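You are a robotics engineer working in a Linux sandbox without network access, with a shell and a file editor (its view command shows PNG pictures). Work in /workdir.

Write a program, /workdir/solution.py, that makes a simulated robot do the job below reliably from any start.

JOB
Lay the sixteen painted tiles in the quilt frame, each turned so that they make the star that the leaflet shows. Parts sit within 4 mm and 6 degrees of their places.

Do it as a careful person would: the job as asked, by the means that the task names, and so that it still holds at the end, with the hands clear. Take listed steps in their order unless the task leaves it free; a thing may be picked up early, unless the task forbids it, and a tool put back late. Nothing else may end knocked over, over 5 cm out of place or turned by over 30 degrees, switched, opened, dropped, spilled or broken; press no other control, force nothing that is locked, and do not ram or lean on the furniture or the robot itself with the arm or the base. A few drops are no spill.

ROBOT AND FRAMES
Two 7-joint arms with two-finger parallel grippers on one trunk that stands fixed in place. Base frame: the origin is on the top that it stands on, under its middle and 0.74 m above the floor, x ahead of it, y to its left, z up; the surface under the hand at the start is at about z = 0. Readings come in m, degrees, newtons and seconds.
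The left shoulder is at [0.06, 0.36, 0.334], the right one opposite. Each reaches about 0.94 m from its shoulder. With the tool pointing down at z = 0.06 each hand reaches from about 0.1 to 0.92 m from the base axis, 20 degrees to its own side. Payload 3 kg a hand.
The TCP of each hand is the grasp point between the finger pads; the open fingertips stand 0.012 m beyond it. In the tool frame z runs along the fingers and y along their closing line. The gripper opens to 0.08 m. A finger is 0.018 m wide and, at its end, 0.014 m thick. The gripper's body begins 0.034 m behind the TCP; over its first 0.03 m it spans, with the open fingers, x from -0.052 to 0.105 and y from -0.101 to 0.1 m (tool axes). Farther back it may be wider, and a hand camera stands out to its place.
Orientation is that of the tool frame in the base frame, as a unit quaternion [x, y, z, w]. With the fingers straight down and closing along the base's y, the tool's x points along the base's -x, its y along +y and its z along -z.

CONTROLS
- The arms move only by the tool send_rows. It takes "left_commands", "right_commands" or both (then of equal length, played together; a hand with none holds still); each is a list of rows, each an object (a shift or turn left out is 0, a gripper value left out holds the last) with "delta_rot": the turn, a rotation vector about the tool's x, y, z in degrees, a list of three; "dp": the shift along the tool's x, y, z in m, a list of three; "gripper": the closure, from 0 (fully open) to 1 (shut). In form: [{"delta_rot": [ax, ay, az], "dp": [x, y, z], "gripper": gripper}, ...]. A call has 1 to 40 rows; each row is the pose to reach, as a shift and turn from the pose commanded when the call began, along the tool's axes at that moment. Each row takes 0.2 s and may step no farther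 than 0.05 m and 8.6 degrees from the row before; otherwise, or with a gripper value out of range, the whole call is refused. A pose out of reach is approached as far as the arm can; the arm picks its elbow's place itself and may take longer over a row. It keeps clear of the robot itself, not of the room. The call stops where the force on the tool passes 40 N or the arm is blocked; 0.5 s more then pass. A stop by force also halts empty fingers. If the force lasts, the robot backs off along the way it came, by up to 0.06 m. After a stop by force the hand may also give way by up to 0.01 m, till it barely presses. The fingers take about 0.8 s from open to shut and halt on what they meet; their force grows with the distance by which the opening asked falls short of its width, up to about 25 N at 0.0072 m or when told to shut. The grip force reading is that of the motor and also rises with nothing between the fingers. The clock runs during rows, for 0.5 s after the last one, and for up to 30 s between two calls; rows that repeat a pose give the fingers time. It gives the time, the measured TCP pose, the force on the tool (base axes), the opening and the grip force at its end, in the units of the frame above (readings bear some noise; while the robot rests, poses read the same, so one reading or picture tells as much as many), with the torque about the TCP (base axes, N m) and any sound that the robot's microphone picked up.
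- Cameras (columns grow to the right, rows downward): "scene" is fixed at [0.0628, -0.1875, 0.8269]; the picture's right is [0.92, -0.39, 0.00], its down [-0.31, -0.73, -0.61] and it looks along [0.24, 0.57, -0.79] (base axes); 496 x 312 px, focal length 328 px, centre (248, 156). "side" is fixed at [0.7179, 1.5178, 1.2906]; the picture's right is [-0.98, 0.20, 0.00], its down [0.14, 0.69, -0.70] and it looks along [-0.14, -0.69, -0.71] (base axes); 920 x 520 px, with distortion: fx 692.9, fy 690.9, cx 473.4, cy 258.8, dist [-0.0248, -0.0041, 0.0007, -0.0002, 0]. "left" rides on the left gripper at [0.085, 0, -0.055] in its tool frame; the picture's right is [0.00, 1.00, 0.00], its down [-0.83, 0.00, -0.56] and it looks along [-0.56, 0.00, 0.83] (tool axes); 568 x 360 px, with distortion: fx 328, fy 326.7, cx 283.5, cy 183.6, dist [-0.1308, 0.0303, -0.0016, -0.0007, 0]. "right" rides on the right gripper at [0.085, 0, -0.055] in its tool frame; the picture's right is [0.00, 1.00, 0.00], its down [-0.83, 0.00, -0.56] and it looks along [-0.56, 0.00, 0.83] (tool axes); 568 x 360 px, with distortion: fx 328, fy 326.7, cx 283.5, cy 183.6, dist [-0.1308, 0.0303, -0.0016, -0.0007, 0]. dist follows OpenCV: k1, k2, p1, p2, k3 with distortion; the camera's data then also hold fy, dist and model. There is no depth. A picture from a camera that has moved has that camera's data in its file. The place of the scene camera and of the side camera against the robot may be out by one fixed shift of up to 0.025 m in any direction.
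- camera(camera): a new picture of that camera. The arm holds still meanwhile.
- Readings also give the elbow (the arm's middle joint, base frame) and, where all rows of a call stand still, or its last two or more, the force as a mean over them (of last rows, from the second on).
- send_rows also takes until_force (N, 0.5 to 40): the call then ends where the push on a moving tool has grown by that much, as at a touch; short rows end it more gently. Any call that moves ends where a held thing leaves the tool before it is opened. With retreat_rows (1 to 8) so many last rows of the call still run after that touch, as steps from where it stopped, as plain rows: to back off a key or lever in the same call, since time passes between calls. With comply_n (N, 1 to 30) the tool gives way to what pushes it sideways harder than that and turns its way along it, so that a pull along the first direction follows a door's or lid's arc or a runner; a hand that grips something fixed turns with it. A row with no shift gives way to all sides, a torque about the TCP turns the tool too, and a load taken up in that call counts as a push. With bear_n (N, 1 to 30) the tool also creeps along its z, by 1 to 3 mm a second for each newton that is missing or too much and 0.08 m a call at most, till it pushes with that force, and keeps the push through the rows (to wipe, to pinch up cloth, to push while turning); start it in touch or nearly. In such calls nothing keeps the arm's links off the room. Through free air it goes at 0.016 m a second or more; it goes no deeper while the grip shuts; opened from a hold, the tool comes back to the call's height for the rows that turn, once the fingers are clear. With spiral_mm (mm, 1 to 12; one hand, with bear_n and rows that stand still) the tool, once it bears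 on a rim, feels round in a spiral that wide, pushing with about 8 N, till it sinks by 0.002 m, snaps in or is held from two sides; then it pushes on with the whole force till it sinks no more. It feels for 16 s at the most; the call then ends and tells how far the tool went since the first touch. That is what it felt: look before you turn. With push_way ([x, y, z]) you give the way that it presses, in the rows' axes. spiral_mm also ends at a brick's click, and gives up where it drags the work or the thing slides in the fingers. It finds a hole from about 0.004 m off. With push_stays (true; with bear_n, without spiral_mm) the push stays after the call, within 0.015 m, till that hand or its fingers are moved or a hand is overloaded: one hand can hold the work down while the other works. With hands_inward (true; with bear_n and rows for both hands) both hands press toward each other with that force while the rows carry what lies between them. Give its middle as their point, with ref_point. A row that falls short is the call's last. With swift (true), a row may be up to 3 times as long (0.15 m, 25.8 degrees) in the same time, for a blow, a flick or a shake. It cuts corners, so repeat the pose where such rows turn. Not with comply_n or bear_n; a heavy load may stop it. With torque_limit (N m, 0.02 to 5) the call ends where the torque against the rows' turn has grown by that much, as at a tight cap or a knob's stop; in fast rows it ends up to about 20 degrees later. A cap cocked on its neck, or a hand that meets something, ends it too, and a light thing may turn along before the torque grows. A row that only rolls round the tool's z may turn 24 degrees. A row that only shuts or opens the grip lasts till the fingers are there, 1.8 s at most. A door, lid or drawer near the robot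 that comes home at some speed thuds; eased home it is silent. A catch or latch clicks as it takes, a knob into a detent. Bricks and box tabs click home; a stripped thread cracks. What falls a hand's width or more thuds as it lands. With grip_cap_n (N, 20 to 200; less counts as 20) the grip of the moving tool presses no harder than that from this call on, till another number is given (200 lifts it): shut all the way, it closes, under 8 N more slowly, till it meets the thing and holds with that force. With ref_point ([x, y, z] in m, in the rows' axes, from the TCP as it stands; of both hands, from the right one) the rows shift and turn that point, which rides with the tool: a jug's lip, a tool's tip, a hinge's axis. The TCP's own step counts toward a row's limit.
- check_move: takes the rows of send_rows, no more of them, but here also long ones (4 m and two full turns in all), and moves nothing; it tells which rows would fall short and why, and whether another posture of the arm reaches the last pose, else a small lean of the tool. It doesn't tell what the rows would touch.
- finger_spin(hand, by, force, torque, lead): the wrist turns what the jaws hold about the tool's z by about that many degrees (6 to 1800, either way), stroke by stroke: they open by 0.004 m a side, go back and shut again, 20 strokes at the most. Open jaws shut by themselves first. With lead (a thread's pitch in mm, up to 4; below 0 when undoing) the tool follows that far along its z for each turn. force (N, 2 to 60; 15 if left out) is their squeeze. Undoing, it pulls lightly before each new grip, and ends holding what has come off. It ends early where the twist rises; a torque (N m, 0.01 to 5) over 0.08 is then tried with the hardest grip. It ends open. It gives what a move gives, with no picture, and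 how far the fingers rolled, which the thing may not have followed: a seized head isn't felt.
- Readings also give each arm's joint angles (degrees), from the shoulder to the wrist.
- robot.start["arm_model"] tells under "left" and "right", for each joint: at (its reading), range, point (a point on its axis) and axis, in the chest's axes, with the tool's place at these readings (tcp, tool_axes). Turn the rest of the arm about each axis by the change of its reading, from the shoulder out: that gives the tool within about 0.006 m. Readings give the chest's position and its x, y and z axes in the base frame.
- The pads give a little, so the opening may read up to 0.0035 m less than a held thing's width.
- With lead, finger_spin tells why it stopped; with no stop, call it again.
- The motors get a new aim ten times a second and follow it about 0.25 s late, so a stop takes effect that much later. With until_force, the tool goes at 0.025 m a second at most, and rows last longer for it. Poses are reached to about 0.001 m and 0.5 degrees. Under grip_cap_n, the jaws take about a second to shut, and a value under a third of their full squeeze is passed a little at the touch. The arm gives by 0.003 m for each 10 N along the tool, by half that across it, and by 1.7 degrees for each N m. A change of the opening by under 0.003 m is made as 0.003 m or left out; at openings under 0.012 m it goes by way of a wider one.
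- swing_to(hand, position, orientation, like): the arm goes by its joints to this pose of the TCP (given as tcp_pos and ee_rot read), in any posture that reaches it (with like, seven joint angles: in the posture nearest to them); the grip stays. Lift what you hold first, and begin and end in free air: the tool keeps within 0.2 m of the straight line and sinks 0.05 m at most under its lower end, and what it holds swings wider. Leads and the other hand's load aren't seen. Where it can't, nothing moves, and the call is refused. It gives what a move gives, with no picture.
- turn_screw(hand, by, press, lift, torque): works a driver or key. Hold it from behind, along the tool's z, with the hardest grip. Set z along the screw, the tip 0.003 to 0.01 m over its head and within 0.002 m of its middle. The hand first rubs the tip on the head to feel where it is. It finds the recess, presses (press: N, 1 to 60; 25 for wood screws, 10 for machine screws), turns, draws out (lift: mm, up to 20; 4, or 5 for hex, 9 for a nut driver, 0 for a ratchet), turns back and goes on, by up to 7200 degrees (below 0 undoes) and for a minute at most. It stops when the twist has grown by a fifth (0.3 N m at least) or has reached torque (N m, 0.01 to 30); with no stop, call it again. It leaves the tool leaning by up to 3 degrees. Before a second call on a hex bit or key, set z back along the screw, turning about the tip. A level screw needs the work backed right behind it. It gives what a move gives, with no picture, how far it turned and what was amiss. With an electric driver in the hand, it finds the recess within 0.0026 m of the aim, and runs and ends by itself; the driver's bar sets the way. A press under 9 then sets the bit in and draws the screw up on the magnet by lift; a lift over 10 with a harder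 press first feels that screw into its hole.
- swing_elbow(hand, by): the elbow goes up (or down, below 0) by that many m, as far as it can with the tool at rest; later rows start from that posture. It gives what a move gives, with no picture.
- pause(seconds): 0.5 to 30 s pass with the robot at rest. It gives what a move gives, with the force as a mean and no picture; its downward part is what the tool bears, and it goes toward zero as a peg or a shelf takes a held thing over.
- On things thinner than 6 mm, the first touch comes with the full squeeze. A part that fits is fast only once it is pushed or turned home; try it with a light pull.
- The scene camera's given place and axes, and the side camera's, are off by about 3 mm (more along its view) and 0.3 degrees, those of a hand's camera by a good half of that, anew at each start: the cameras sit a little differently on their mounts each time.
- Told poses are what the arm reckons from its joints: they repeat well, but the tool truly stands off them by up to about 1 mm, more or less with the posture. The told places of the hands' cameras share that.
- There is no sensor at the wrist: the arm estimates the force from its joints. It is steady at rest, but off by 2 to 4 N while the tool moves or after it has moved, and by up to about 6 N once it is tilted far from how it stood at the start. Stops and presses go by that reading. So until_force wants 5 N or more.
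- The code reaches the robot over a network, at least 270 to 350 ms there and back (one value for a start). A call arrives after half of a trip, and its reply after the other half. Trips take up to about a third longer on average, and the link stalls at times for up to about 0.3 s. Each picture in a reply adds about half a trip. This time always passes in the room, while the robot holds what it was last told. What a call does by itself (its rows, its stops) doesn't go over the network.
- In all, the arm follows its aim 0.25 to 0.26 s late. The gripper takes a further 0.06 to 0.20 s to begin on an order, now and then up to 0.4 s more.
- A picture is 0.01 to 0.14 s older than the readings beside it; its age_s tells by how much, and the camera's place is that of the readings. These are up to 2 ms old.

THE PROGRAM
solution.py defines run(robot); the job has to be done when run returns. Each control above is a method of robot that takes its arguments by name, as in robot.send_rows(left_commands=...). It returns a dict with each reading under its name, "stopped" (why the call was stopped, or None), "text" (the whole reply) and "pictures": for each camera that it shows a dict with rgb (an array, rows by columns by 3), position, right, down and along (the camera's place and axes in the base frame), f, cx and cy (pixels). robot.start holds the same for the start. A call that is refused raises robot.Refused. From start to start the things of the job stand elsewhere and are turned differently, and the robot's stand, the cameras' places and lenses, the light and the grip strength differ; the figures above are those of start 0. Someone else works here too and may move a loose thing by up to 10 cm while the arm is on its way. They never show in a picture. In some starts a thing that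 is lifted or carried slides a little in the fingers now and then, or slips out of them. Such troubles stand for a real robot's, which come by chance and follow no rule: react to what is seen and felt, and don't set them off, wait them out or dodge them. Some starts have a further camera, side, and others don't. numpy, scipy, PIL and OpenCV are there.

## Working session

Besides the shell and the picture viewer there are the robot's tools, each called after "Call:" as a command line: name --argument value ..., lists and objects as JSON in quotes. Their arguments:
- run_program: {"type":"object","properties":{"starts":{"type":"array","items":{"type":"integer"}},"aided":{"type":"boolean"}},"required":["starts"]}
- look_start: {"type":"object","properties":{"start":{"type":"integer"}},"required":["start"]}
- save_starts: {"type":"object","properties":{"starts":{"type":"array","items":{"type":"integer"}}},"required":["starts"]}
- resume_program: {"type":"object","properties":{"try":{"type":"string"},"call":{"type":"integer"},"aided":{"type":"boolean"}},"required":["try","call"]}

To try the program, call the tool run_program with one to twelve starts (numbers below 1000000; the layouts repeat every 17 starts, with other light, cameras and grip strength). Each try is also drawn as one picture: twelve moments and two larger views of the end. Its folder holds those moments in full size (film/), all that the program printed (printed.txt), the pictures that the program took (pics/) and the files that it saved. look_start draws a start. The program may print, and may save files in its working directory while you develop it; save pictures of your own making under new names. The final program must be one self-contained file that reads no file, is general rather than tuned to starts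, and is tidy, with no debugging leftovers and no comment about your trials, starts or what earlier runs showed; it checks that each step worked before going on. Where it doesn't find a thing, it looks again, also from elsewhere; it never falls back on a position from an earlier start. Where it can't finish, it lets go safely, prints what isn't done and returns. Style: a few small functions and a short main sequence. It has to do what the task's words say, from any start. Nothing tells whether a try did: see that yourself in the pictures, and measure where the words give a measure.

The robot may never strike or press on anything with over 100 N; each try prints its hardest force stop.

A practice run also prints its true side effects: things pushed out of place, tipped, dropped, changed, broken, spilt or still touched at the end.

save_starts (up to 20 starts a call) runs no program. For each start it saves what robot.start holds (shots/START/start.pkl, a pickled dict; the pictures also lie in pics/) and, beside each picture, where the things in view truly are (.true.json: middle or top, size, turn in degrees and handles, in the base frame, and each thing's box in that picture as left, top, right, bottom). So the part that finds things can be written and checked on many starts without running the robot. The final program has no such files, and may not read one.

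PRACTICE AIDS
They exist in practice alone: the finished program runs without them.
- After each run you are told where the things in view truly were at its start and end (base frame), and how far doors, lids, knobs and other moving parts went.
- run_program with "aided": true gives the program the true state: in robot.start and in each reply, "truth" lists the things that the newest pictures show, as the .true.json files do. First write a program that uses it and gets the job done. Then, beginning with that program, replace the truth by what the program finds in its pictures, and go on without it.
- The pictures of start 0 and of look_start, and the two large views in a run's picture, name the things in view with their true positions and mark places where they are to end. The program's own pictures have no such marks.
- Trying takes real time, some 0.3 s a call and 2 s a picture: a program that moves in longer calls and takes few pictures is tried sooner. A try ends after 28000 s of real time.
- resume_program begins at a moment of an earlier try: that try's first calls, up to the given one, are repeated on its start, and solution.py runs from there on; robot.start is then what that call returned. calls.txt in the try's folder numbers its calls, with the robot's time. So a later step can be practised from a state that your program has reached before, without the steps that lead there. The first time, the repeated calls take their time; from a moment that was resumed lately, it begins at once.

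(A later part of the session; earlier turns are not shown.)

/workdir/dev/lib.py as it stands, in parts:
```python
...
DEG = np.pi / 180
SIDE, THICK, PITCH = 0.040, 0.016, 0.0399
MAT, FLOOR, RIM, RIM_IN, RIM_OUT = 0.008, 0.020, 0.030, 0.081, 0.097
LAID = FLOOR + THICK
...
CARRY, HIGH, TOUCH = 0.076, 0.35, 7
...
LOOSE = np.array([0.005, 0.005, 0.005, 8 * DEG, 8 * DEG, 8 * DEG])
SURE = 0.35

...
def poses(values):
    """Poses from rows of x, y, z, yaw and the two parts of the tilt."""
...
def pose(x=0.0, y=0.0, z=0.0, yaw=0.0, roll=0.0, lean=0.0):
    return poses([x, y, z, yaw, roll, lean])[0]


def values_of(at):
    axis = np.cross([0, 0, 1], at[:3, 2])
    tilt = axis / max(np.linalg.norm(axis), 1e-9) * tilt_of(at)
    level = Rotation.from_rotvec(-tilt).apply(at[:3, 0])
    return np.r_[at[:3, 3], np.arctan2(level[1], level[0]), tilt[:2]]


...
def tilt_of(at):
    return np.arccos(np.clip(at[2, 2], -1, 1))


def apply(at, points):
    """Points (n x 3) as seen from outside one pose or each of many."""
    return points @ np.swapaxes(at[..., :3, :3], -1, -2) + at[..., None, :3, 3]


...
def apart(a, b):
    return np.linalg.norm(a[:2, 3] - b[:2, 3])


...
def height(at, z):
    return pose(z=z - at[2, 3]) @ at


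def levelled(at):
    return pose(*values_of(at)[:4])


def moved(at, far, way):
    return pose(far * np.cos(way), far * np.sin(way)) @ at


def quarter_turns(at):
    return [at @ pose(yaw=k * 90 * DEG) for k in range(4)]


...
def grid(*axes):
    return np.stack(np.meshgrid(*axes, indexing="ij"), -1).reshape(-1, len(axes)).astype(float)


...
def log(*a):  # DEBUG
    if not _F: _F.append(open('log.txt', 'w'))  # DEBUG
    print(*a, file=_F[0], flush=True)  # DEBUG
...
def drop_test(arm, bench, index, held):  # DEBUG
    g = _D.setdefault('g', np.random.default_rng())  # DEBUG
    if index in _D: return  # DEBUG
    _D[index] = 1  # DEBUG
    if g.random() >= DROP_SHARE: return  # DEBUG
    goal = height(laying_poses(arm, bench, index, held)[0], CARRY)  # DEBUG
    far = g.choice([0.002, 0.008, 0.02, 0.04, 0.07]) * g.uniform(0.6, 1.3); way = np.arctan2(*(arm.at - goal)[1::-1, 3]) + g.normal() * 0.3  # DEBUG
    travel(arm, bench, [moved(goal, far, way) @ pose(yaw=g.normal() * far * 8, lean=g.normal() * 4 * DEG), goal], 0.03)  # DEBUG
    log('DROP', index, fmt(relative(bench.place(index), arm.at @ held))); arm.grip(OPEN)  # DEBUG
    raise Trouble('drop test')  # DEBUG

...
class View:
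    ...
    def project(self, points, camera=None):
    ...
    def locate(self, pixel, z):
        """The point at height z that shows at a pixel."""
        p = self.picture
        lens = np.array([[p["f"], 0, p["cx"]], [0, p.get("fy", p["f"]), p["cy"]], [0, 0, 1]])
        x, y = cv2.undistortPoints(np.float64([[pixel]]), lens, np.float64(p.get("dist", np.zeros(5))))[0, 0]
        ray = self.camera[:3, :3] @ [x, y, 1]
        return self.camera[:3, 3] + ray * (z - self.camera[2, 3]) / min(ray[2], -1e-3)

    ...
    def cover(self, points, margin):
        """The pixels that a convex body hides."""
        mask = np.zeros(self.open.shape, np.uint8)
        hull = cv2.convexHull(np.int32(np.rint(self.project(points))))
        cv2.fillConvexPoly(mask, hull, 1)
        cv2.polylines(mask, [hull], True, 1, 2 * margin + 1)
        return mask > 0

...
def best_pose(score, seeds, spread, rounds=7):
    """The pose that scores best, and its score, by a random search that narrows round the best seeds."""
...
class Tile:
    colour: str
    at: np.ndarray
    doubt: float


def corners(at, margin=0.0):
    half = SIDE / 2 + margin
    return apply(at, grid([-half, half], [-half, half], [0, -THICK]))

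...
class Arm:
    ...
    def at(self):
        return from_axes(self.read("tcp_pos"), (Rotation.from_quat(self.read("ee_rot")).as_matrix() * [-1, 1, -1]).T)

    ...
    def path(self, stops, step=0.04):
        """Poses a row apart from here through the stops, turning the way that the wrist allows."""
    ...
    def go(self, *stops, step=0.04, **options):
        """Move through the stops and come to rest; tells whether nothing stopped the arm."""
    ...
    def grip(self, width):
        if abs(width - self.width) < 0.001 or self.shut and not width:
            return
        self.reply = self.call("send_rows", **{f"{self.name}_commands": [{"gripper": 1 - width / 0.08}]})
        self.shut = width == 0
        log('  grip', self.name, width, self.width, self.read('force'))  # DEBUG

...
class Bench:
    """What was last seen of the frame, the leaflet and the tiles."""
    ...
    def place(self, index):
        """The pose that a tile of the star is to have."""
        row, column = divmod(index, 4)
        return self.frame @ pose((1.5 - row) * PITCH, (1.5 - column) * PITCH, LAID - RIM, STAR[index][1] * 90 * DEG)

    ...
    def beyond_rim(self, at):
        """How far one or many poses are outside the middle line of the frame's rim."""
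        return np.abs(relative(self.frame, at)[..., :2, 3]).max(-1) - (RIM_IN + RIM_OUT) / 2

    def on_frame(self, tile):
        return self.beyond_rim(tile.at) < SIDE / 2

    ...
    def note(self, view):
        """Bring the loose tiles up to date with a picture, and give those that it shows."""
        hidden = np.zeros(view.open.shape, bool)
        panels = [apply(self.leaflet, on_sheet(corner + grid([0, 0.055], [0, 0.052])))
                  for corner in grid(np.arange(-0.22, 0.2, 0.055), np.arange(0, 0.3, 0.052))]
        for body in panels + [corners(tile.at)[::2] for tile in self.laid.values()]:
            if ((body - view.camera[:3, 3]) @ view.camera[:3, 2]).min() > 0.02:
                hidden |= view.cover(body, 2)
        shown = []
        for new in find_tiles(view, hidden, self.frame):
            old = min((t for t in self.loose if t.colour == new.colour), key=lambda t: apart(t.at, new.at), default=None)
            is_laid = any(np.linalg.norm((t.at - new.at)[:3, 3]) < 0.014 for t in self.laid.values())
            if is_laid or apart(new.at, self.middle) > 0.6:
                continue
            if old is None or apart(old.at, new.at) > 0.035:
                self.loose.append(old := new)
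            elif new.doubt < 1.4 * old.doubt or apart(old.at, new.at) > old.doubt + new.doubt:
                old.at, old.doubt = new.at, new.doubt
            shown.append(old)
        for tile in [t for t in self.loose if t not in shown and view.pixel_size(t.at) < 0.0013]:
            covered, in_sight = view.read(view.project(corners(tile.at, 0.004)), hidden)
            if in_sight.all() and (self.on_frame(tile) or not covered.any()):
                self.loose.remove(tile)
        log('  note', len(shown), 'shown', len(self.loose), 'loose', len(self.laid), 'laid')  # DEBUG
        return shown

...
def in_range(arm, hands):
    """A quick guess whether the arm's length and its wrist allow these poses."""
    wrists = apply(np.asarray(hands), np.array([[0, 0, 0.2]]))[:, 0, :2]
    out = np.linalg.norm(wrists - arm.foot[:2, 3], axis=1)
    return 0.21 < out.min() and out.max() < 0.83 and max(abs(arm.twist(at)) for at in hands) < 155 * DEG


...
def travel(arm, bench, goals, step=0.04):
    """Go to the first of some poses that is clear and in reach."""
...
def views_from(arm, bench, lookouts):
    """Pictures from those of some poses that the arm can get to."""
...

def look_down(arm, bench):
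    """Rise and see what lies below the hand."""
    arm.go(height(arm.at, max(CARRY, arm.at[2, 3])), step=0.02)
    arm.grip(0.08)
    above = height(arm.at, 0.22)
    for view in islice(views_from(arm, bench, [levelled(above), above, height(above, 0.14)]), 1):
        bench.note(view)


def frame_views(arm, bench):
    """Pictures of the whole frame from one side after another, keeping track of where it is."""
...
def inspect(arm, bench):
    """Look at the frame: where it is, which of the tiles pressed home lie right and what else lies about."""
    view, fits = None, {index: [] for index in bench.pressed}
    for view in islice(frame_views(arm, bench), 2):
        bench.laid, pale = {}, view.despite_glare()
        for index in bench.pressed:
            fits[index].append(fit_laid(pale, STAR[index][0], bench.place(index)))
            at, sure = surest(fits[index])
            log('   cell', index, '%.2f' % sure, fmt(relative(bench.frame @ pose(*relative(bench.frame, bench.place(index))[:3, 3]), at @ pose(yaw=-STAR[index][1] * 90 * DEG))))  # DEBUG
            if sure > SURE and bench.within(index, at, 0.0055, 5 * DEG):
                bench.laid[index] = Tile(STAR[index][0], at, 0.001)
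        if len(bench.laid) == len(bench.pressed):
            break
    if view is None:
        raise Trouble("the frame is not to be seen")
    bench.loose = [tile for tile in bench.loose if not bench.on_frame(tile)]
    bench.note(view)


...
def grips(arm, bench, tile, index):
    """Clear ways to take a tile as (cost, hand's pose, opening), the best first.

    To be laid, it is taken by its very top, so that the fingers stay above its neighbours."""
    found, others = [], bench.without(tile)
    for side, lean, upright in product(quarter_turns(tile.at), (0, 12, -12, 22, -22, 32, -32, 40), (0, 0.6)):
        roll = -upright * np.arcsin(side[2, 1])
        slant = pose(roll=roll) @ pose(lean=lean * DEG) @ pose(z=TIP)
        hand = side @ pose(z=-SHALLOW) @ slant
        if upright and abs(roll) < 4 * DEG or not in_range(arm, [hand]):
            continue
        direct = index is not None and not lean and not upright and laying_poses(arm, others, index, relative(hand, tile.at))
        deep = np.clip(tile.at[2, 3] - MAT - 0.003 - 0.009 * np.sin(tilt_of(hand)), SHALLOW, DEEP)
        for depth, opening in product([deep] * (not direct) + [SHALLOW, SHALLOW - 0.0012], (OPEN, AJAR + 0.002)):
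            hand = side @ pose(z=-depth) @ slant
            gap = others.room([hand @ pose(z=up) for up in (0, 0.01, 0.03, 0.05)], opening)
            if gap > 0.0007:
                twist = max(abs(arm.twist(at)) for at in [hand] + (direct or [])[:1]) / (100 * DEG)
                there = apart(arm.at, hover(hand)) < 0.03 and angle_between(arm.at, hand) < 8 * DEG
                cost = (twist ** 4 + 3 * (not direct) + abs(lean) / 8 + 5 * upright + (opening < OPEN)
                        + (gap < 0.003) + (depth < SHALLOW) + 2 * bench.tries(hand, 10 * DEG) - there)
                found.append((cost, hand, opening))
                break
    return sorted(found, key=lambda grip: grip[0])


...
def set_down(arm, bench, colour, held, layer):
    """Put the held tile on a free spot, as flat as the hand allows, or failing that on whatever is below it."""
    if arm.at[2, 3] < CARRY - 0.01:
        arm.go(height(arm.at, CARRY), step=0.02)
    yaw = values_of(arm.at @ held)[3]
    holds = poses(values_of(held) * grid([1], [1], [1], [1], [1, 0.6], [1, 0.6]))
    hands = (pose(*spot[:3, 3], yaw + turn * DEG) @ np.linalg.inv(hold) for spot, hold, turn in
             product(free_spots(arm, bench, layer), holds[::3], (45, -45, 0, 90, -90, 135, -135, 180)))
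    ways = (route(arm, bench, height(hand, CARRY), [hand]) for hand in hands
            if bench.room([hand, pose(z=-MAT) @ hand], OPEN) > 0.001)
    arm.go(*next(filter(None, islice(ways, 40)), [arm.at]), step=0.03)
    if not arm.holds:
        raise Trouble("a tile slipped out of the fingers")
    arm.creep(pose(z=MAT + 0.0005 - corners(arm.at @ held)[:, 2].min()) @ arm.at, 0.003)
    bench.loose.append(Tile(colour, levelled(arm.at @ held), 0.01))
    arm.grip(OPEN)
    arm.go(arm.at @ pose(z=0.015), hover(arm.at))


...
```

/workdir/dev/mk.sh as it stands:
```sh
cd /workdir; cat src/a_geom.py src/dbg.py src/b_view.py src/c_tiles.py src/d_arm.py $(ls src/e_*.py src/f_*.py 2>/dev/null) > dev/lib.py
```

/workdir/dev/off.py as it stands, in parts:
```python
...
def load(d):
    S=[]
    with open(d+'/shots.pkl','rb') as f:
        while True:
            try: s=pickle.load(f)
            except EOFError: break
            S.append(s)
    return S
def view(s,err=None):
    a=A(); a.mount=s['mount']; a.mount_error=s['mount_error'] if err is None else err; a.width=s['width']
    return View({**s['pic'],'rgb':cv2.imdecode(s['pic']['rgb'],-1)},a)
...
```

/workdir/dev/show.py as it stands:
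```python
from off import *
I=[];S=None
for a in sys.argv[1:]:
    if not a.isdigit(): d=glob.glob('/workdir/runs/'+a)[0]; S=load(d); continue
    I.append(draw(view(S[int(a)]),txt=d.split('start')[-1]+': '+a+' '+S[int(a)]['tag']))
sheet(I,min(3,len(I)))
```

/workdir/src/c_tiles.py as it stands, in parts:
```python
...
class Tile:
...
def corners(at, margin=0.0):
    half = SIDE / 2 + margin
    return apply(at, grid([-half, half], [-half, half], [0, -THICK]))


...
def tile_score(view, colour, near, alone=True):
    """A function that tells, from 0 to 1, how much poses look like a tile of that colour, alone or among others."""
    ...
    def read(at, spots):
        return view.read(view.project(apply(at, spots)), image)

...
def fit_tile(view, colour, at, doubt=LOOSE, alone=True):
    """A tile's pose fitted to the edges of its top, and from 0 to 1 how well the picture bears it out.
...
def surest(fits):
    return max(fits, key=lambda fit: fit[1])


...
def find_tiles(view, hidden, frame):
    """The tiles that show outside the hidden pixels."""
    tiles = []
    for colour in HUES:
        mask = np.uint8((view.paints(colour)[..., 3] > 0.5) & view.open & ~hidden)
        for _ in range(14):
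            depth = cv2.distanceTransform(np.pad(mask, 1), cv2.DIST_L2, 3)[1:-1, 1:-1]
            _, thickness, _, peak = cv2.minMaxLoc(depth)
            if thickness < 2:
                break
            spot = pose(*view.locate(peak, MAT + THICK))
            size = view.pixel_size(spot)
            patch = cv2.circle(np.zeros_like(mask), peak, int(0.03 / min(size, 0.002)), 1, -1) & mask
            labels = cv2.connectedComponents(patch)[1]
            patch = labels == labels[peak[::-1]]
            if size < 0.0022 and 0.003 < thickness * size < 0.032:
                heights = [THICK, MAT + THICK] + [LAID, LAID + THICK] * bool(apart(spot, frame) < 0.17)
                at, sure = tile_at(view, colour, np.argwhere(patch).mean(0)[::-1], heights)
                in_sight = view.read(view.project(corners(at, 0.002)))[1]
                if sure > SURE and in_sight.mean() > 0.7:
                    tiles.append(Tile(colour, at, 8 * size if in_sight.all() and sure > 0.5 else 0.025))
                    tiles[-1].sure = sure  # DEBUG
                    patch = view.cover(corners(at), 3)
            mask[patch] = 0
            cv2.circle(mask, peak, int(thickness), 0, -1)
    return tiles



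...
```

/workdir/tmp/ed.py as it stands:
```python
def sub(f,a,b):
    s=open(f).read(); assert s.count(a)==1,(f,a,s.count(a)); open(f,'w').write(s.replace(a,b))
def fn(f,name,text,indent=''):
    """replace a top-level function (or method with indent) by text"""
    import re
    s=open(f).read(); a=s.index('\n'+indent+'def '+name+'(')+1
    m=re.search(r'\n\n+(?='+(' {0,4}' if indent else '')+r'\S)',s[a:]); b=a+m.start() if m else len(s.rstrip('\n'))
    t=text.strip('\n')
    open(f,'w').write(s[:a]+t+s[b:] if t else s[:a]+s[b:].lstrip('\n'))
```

View /workdir/tmp/a.png

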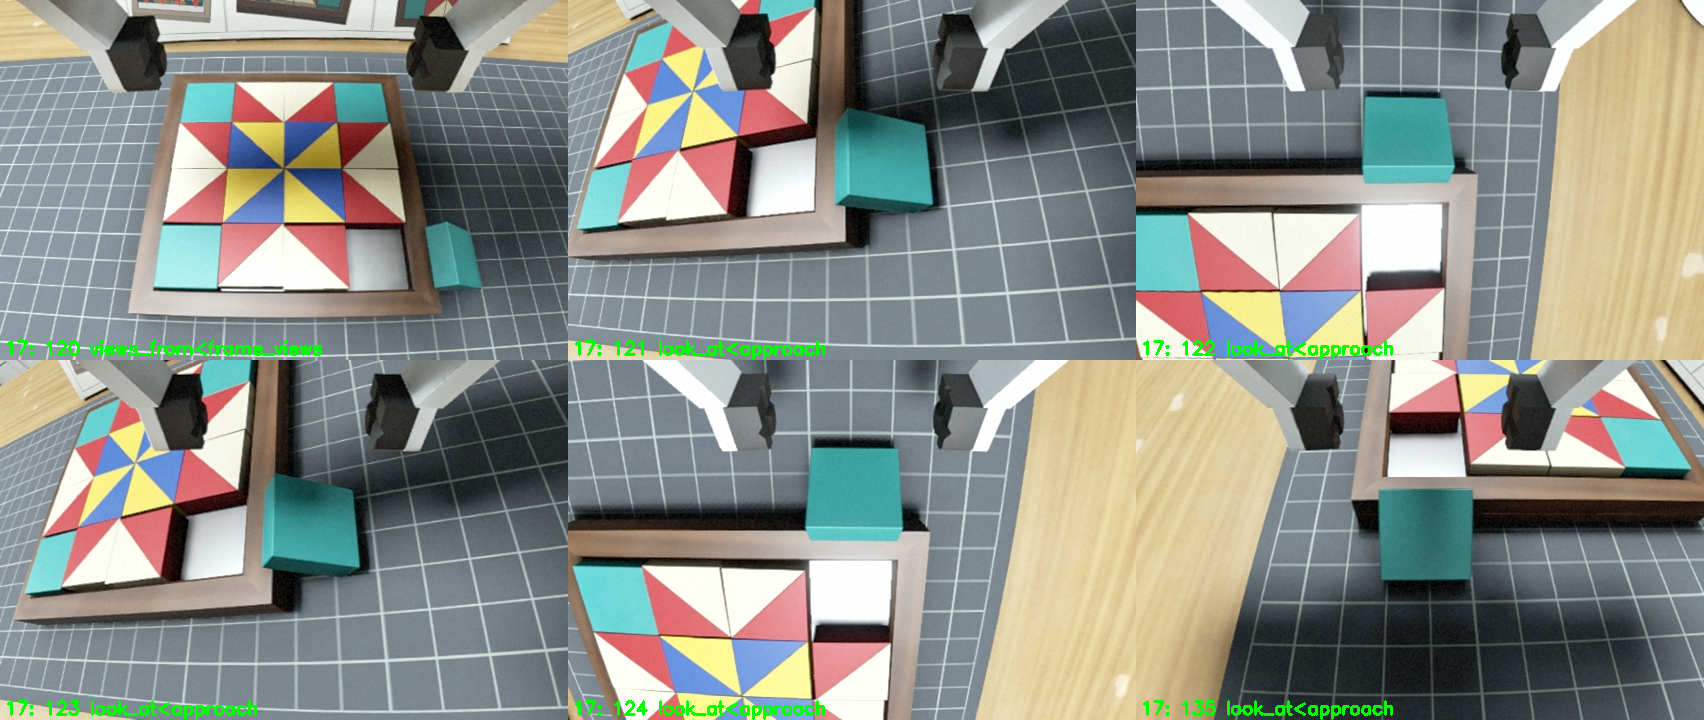

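```bash
cd /workdir; cat > tmp/n.py <<'E'
# strays near the frame: detector vs truth
import sys; sys.path.insert(0,'dev')
from off import *
import re
from multiprocessing import Pool
lib.log=lambda *a:0
def job(d):
    S=load(d); L=open(d+'/log.txt').read().split('\n'); fr=None; out=[]
    F={}
    for n,l in enumerate(L):
        m=re.match(r'  look (\d+)',l)
        if m: k=int(m[1]); F[k]=fr
        if l.startswith(' frame ('):
            x,y,_,yaw=[float(v) for v in re.findall(r'-?[\d.]+',l)[:4]]; F[k]=fr=pose(x/1000,y/1000,RIM,yaw*DEG)
    for k,s in enumerate(S):
        if F.get(k) is None or 'line_up' in s['tag'] or 'calib' in s['tag'] or 'look_down' in s['tag']: continue
        if d.endswith('t21') and k>106: continue
        b=Bench(F[k],None,[]); v=view(s); hid=np.zeros(v.open.shape,bool); st=[]
        for t in s['truth']:
            if 'tile' not in t['name']: continue
            p=pose(*t['centre'],t['yaw']*DEG)@pose(z=.008)
            if b.beyond_rim(p)>.04: continue
            if t['centre'][2]<.0285 and min(apart(p,b.place(i)) for i in range(16))<.0055: hid|=v.cover(corners(p)[::2],2)
            elif v.read(v.project(corners(p)))[1].all(): st.append(t)
        if not st: continue
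        T=find_tiles(v,hid,F[k])
        for t in st:
            c=[(np.linalg.norm(apply(u.at,np.array([[0,0,-.008]]))[0]-t['centre']),j) for j,u in enumerate(T)]
            e,j=min(c,default=(1,0))
            if e>.03: out.append((d[-2:],k,t['tilt'],99,0,0,'miss'))
            else: out.append((d[-2:],k,t['tilt'],round(e*1000,1),round(tilt_of(T[j].at)/DEG-t['tilt']),round(float(T[j].sure),2),T[j].colour))
    return out
R=sum(Pool(2).map(job,sorted(glob.glob('runs/'+sys.argv[1]))),[])
bad=[r for r in R if r[3]>5 or abs(r[4])>6]
print(len(R),len(bad)); print('; '.join(' '.join(map(str,r)) for r in bad))
E
time python3 tmp/n.py '013*'
python3 - <<'E'
import sys; sys.path.insert(0,'tmp')
from ed import *
f='src/c_tiles.py'
fn(f,'tile_at','''
def tile_at(view, colour, pixel, by_frame):
    """The pose of the tile whose dark colour shows round a pixel, and how sure it is.

    By the frame it may lie higher and steeper than elsewhere."""
    heights, tilts = ([THICK, MAT + THICK, LAID, LAID + THICK], [13, 23, 33]) if by_frame else ([THICK, MAT + THICK], [13])
    seeds = np.array([np.r_[view.locate(pixel, z - depth)[:2], z, yaw * DEG, 0, 0] for z in heights
                      for depth in (0, 0.004, 0.008) for yaw in range(0, 90 if colour == "teal" else 360, 10)])
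    if colour != "teal":
        seeds[:, :2] = apply(poses(seeds), np.array([[-SIDE / 6, -SIDE / 6, 0]]))[:, 0, :2]
    score = tile_score(view, colour, pose(*seeds[0]))
    guesses = [best_pose(score, seeds, [0.004, 0.004, 0.001, 6 * DEG, 0, 0], 4)[0]]
    for tilt in tilts:
        tilted = (seeds[:, None] + grid([0], [0], [0], [0], *[[-tilt, 0, tilt]] * 2) * DEG).reshape(-1, 6)
        guesses.append(best_pose(score, tilted, [0.004, 0.004, 0.002, 6 * DEG, 7 * DEG, 7 * DEG])[0])
    return surest(fit_tile(view, colour, guess) for guess in guesses)
''')
sub(f,'''                heights = [THICK, MAT + THICK] + [LAID, LAID + THICK] * bool(apart(spot, frame) < 0.17)
''','')
sub(f,"[::-1], heights)","[::-1], apart(spot, frame) < 0.17)")
E
sh dev/mk.sh; time python3 tmp/n.py '013*'
```

```text
170 59
17 25 180 1.0 -179 0.79 red; 17 26 180 0.6 -179 0.8 red; 17 53 180 0.5 -179 0.75 blue; 17 54 180 0.4 -180 0.79 blue; 17 59 0 99 0 0 miss; 17 60 0 99 0 0 miss; 17 61 0 99 0 0 miss; 17 71 0 99 0 0 miss; 17 72 0 99 0 0 miss; 17 73 0 99 0 0 miss; 17 120 41 8.1 -23 0.51 teal; 17 121 41 9.2 -7 0.66 teal; 17 122 41 5.0 -19 0.68 teal; 17 124 41 4.3 -15 0.67 teal; 17 125 41 6.0 -5 0.69 teal; 17 127 41 6.7 -23 0.59 teal; 17 128 41 4.5 -21 0.59 teal; 17 129 41 8.9 -4 0.67 teal; 17 130 41 8.0 -20 0.65 teal; 17 131 41 13.6 -20 0.49 teal; 17 132 41 2.2 -21 0.76 teal; 17 134 41 8.7 -22 0.54 teal; 18 76 30 5.5 1 0.51 red; 18 82 37 6.4 -3 0.69 red; 18 83 37 11.0 -9 0.37 red; 18 85 37 14.1 -32 0.39 red; 18 89 37 3.7 -10 0.63 red; 18 91 37 8.0 -25 0.36 red; 18 96 180 1.1 -178 0.84 blue; 18 97 180 0.5 -180 0.77 blue; 18 102 180 1.2 -179 0.76 blue; 18 103 180 1.3 -180 0.79 blue; 18 112 159 4.4 -156 0.57 teal; 18 113 159 4.8 -152 0.69 teal; 18 127 89 99 0 0 miss; 18 130 89 99 0 0 miss; 20 31 0 99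 0 0 miss; 20 32 0 99 0 0 miss; 20 33 0 99 0 0 miss; 20 35 0 99 0 0 miss; 20 55 0 99 0 0 miss; 20 56 0 20.2 4 0.36 blue; 20 70 90 99 0 0 miss; 20 73 90 99 0 0 miss; 20 106 30 8.7 -4 0.54 red; 20 108 30 99 0 0 miss; 20 113 30 9.7 -2 0.66 red; 21 49 0 5.0 14 0.36 blue; 21 49 0 23.3 14 0.36 blue; 21 50 0 99 0 0 miss; 21 50 0 99 0 0 miss; 21 51 0 99 0 0 miss; 21 51 0 99 0 0 miss; 21 98 180 99 0 0 miss; 21 98 0 28.6 28 0.42 red; 21 99 180 1.3 -179 0.86 red; 21 99 0 28.9 1 0.86 red; 21 100 180 99 0 0 miss; 21 100 0 99 0 0 miss
170 53
17 25 180 1.0 -179 0.79 red; 17 26 180 0.6 -179 0.8 red; 17 53 180 0.5 -179 0.75 blue; 17 54 180 0.4 -180 0.79 blue; 17 59 0 99 0 0 miss; 17 60 0 99 0 0 miss; 17 61 0 99 0 0 miss; 17 71 0 99 0 0 miss; 17 72 0 99 0 0 miss; 17 73 0 99 0 0 miss; 17 121 41 9.2 -7 0.66 teal; 17 122 41 5.0 -19 0.68 teal; 17 124 41 4.3 -15 0.67 teal; 17 125 41 6.0 -5 0.69 teal; 17 127 41 18.0 -20 0.59 teal; 17 128 41 4.5 -21 0.59 teal; 17 129 41 8.8 -4 0.67 teal; 17 130 41 8.0 -20 0.65 teal; 17 131 41 13.5 -20 0.52 teal; 17 132 41 2.2 -21 0.76 teal; 18 76 30 18.0 9 0.64 red; 18 82 37 6.4 -3 0.69 red; 18 91 37 11.3 6 0.45 red; 18 96 180 0.9 -178 0.84 blue; 18 97 180 0.5 -180 0.77 blue; 18 102 180 1.5 -179 0.78 blue; 18 103 180 1.3 -180 0.79 blue; 18 112 159 0.9 -138 0.84 teal; 18 113 159 4.8 -152 0.69 teal; 18 127 89 99 0 0 miss; 18 130 89 99 0 0 miss; 20 31 0 99 0 0 miss; 20 32 0 99 0 0 miss; 20 33 0 99 0 0 miss; 20 35 0 99 0 0 miss; 20 55 0 99 0 0 miss; 20 56 0 99 0 0 miss; 20 70 90 99 0 0 miss; 20 73 90 99 0 0 miss; 20 106 30 13.1 2 0.58 red; 20 113 30 9.7 -2 0.66 red; 21 49 0 5.0 14 0.36 blue; 21 49 0 23.3 14 0.36 blue; 21 50 0 99 0 0 miss; 21 50 0 99 0 0 miss; 21 51 0 99 0 0 miss; 21 51 0 99 0 0 miss; 21 98 180 99 0 0 miss; 21 98 0 28.6 28 0.42 red; 21 99 180 1.3 -179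 0.86 red; 21 99 0 28.9 1 0.86 red; 21 100 180 99 0 0 miss; 21 100 0 26.4 18 0.38 blue
real	1m49.636s
user	2m51.186s
sys	0m1.259s

real	2m22.454s
user	3m42.333s
sys	0m2.156s
```

```bash
cd /workdir; cat > tmp/o.py <<'E'
import sys; sys.path.insert(0,'dev')
from off import *
for d in sorted(glob.glob('runs/'+sys.argv[1])):
    S=load(d); out=[]; last=None
    for k,s in enumerate(S):
        T=[t for t in s['truth'] if 'tile' in t['name']]
        u=sorted(t['tilt'] for t in T if t['tilt']>60)
        if u!=last: out.append('%d:%s'%(k,u))
        last=u
    print(d,' '.join(out)[:700])
E
python3 tmp/o.py '013*'; python3 - <<'E'
import json
L=json.load(open('/workdir/dev/layouts.json'))
it=L.items() if isinstance(L,dict) else enumerate(L)
print({k:[t[4] for t in v[1] if t[4]>25] for k,v in it})
E
cd dev; python3 show.py '013*t18' 125 127 128 '013*t20' 68 70 71
```

```text
runs/013_start17 0:[] 18:[180] 24:[180, 180] 52:[180, 180, 180]
runs/013_start18 0:[] 69:[151] 95:[180, 180] 98:[179, 180] 99:[180, 180] 111:[159, 180, 180] 114:[157, 180, 180] 115:[180, 180, 180] 121:[179, 180, 180] 122:[180, 180, 180] 126:[89, 180, 180, 180] 132:[90, 180, 180, 180] 133:[180, 180, 180]
runs/013_start20 0:[] 69:[90] 75:[]
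runs/013_start21 0:[] 81:[180]
{'0': [], '1': [], '2': [], '3': [], '4': [], '5': [], '6': [], '7': [], '8': [], '9': [], '10': [], '11': [], '12': [], '13': [], '14': [], '15': [], '16': []}
```

View /workdir/tmp/a.png

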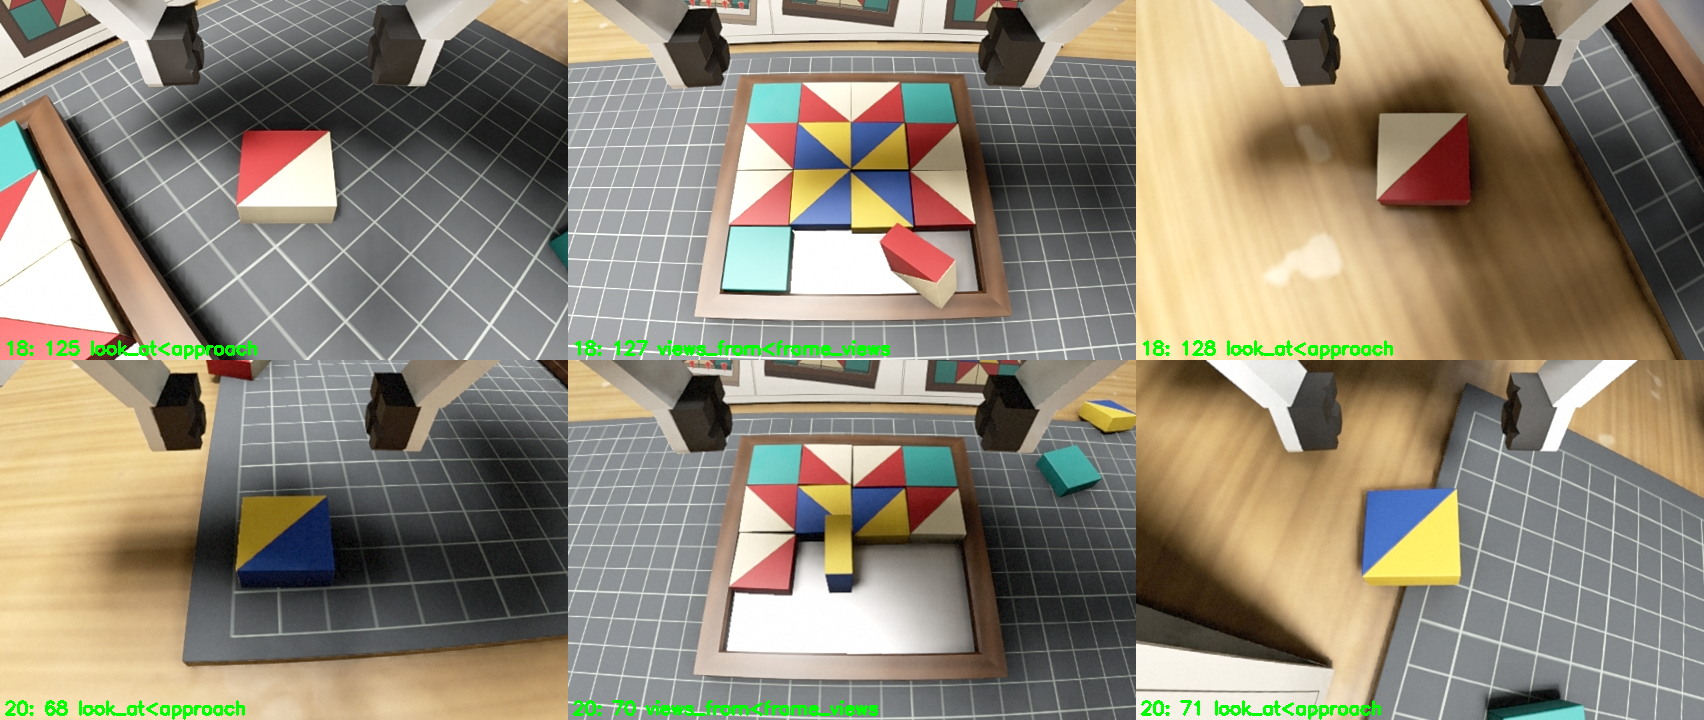

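```bash
cd /workdir; python3 tmp/o.py '01[12]*' | grep -v '0:\[\]$'; python3 - <<'E'
import sys; sys.path.insert(0,'tmp')
from ed import *
f='src/c_tiles.py'
fn(f,'tile_at','''
def tile_at(view, colour, pixel, by_frame):
    """The pose of the tile whose dark colour shows round a pixel, and how sure it is.

    By the frame it may lie higher and steeper than elsewhere, or stand on its edge."""
    def search(tilts, spread, rounds=7):
        seeds = (level[:, None] + np.pad(tilts, [(0, 0), (4, 0)]) * DEG).reshape(-1, 6)
        return fit_tile(view, colour, best_pose(score, seeds, [0.004, 0.004, 0.002, 6 * DEG, spread, spread], rounds)[0])
    heights = [THICK, MAT + THICK] + [LAID, LAID + THICK] * by_frame
    level = np.array([np.r_[view.locate(pixel, z - depth)[:2], z, yaw * DEG, 0, 0] for z in heights
                      for depth in (0, 0.004, 0.008) for yaw in range(0, 90 if colour == "teal" else 360, 10)])
    if colour != "teal":
        level[:, :2] = apply(poses(level), np.array([[-SIDE / 6, -SIDE / 6, 0]]))[:, 0, :2]
    score = tile_score(view, colour, pose(*level[0]))
    fits = [search([[0, 0]], 0, 4)]
    fits += [search(grid([-1, 0, 1], [-1, 0, 1]) * tilt, 7 * DEG) for tilt in [13] + [23, 33] * by_frame]
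    if by_frame and surest(fits)[1] < 0.6:
        upright = [values_of(pose(*view.locate(pixel, z + up)[:2], z, yaw * DEG) @ pose(lean=90 * DEG) @ turn)
                   for z, up, yaw, turn in product((MAT + SIDE / 2, FLOOR + SIDE / 2), (-0.007, 0.003, 0.013),
                                                   range(0, 360, 10), quarter_turns(pose(z=THICK / 4)))]
        fits.append(fit_tile(view, colour, best_pose(score, upright, LOOSE * 0.6)[0]))
    return surest(fits)
''')
sub(f,"apart(spot, frame) < 0.17)","bool(apart(spot, frame) < 0.17))")
sub('tmp/n.py'," or 'look_down' in s['tag']","")
sub('tmp/n.py',"            p=pose(*t['centre']","            t['tilt']=min(t['tilt'],180-t['tilt'])\n            p=pose(*t['centre']")
sub('tmp/n.py',"if r[3]>5 or","if r[2]>80 or r[3]>5 or")
E
sh dev/mk.sh; time python3 tmp/n.py '013*'
```

```text
221 62
17 58 0 99 0 0 miss; 17 59 0 99 0 0 miss; 17 60 0 99 0 0 miss; 17 61 0 99 0 0 miss; 17 70 0 99 0 0 miss; 17 71 0 99 0 0 miss; 17 72 0 99 0 0 miss; 17 73 0 99 0 0 miss; 17 119 41 11.0 -20 0.56 teal; 17 121 41 9.2 -7 0.66 teal; 17 122 41 5.0 -19 0.68 teal; 17 124 41 2.5 -21 0.68 teal; 17 125 41 6.0 -5 0.69 teal; 17 126 41 15.2 -14 0.59 teal; 17 127 41 10.5 35 0.6 teal; 17 128 41 4.5 -21 0.59 teal; 17 129 41 8.8 -4 0.67 teal; 17 130 41 8.0 -20 0.65 teal; 17 131 41 13.6 60 0.55 teal; 17 132 41 2.4 -20 0.77 teal; 17 133 41 12.8 -16 0.59 teal; 18 39 26 3.1 -12 0.61 red; 18 75 30 3.2 -7 0.64 red; 18 76 30 18.0 9 0.64 red; 18 82 37 6.4 -3 0.69 red; 18 91 37 11.3 6 0.45 red; 18 101 0 4.3 26 0.77 blue; 18 113 21 4.8 -14 0.69 teal; 18 126 89 99 0 0 miss; 18 127 89 7.5 0 0.45 red; 18 130 89 20.5 -80 0.36 red; 20 31 0 99 0 0 miss; 20 32 0 99 0 0 miss; 20 33 0 99 0 0 miss; 20 34 0 9.0 24 0.5 red; 20 35 0 99 0 0 miss; 20 53 0 99 0 0 miss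; 20 55 0 99 0 0 miss; 20 56 0 99 0 0 miss; 20 69 90 99 0 0 miss; 20 70 90 99 0 0 miss; 20 73 90 99 0 0 miss; 20 76 39 13.4 -17 0.47 blue; 20 106 30 13.1 2 0.58 red; 20 113 30 9.7 -2 0.66 red; 21 35 0 1.9 7 0.87 teal; 21 48 0 99 0 0 miss; 21 48 0 99 0 0 miss; 21 49 0 20.2 4 0.39 blue; 21 50 0 99 0 0 miss; 21 50 0 99 0 0 miss; 21 51 0 99 0 0 miss; 21 51 0 99 0 0 miss; 21 81 0 5.4 1 0.6 red; 21 81 0 12.5 5 0.74 blue; 21 97 0 13.3 35 0.38 red; 21 97 0 11.1 26 0.36 blue; 21 98 0 99 0 0 miss; 21 98 0 28.6 28 0.42 red; 21 99 0 28.9 1 0.86 red; 21 100 0 99 0 0 miss; 21 100 0 7.3 3 0.39 blue
real	5m47.738s
user	9m36.116s
sys	0m3.273s
```

```bash
cd /workdir; python3 - <<'E'
import sys; sys.path.insert(0,'tmp')
from ed import *
f='src/f_job.py'
sub(f,"(0, 12, -12, 22, -22, 32, -32, 40), (0, 0.6))","(0, 12, -12, 22, -22, 32, -32, 40, 90), (0, 0.6))")
sub(f,"if upright and abs(roll) < 4 * DEG or not in_range(arm, [hand]):","if upright and abs(roll) < 4 * DEG or tilt_of(hand) > STEEP or not in_range(arm, [hand]):")
sub(f,'''    holds = poses(values_of(held) * grid([1], [1], [1], [1], [1, 0.6], [1, 0.6]))
''','''    holds = poses([values_of(held) * [1, 1, 1, 1, share, share] for share in (1, 0.6, 0.35)])
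''')
sub(f,"holds[::3]","holds")
sub(f,"    bench.loose = [tile for tile in bench.loose if not bench.on_frame(tile)]","    bench.loose = [tile for tile in bench.loose if tile.stands or not bench.on_frame(tile)]")
fn(f,'look_down','''
def look_down(arm, bench):
    """Rise and see, from two sides, what lies below the hand."""
    arm.go(height(arm.at, max(CARRY, arm.at[2, 3])), step=0.02)
    arm.grip(0.08)
    above = height(arm.at, 0.2)
    lookouts = [levelled(above) @ pose(yaw=yaw * DEG) @ pose(-0.07) for yaw in (0, -80, 80, 180)]
    for view in islice(views_from(arm, bench, lookouts + [above, height(above, 0.14)]), 2):
        bench.note(view)
''')
sub('src/a_geom.py',"SURE = 0.35","SURE, STEEP = 0.35, 62 * DEG")
sub('src/c_tiles.py',"    doubt: float\n","""    doubt: float

    @property
    def stands(self):
        return tilt_of(self.at) > STEEP
""")
sub('src/e_bench.py',"if t not in shown and view.pixel_size","if t not in shown and not t.stands and view.pixel_size")
sub('src/dbg.py',"    travel(arm, bench, [moved(goal, far, way)","    travel(arm, bench, [height(moved(goal, far, way), 0.115) @ pose(yaw=a * DEG) @ pose(lean=86 * DEG) for a in g.permutation(12) * 30 + g.uniform(30)] * int(g.random() < 0.45) + [moved(goal, far, way)")
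E
sh dev/mk.sh; cp dev/lib.py solution.py; python3 -c "import solution"
```

```text
(no output)
```

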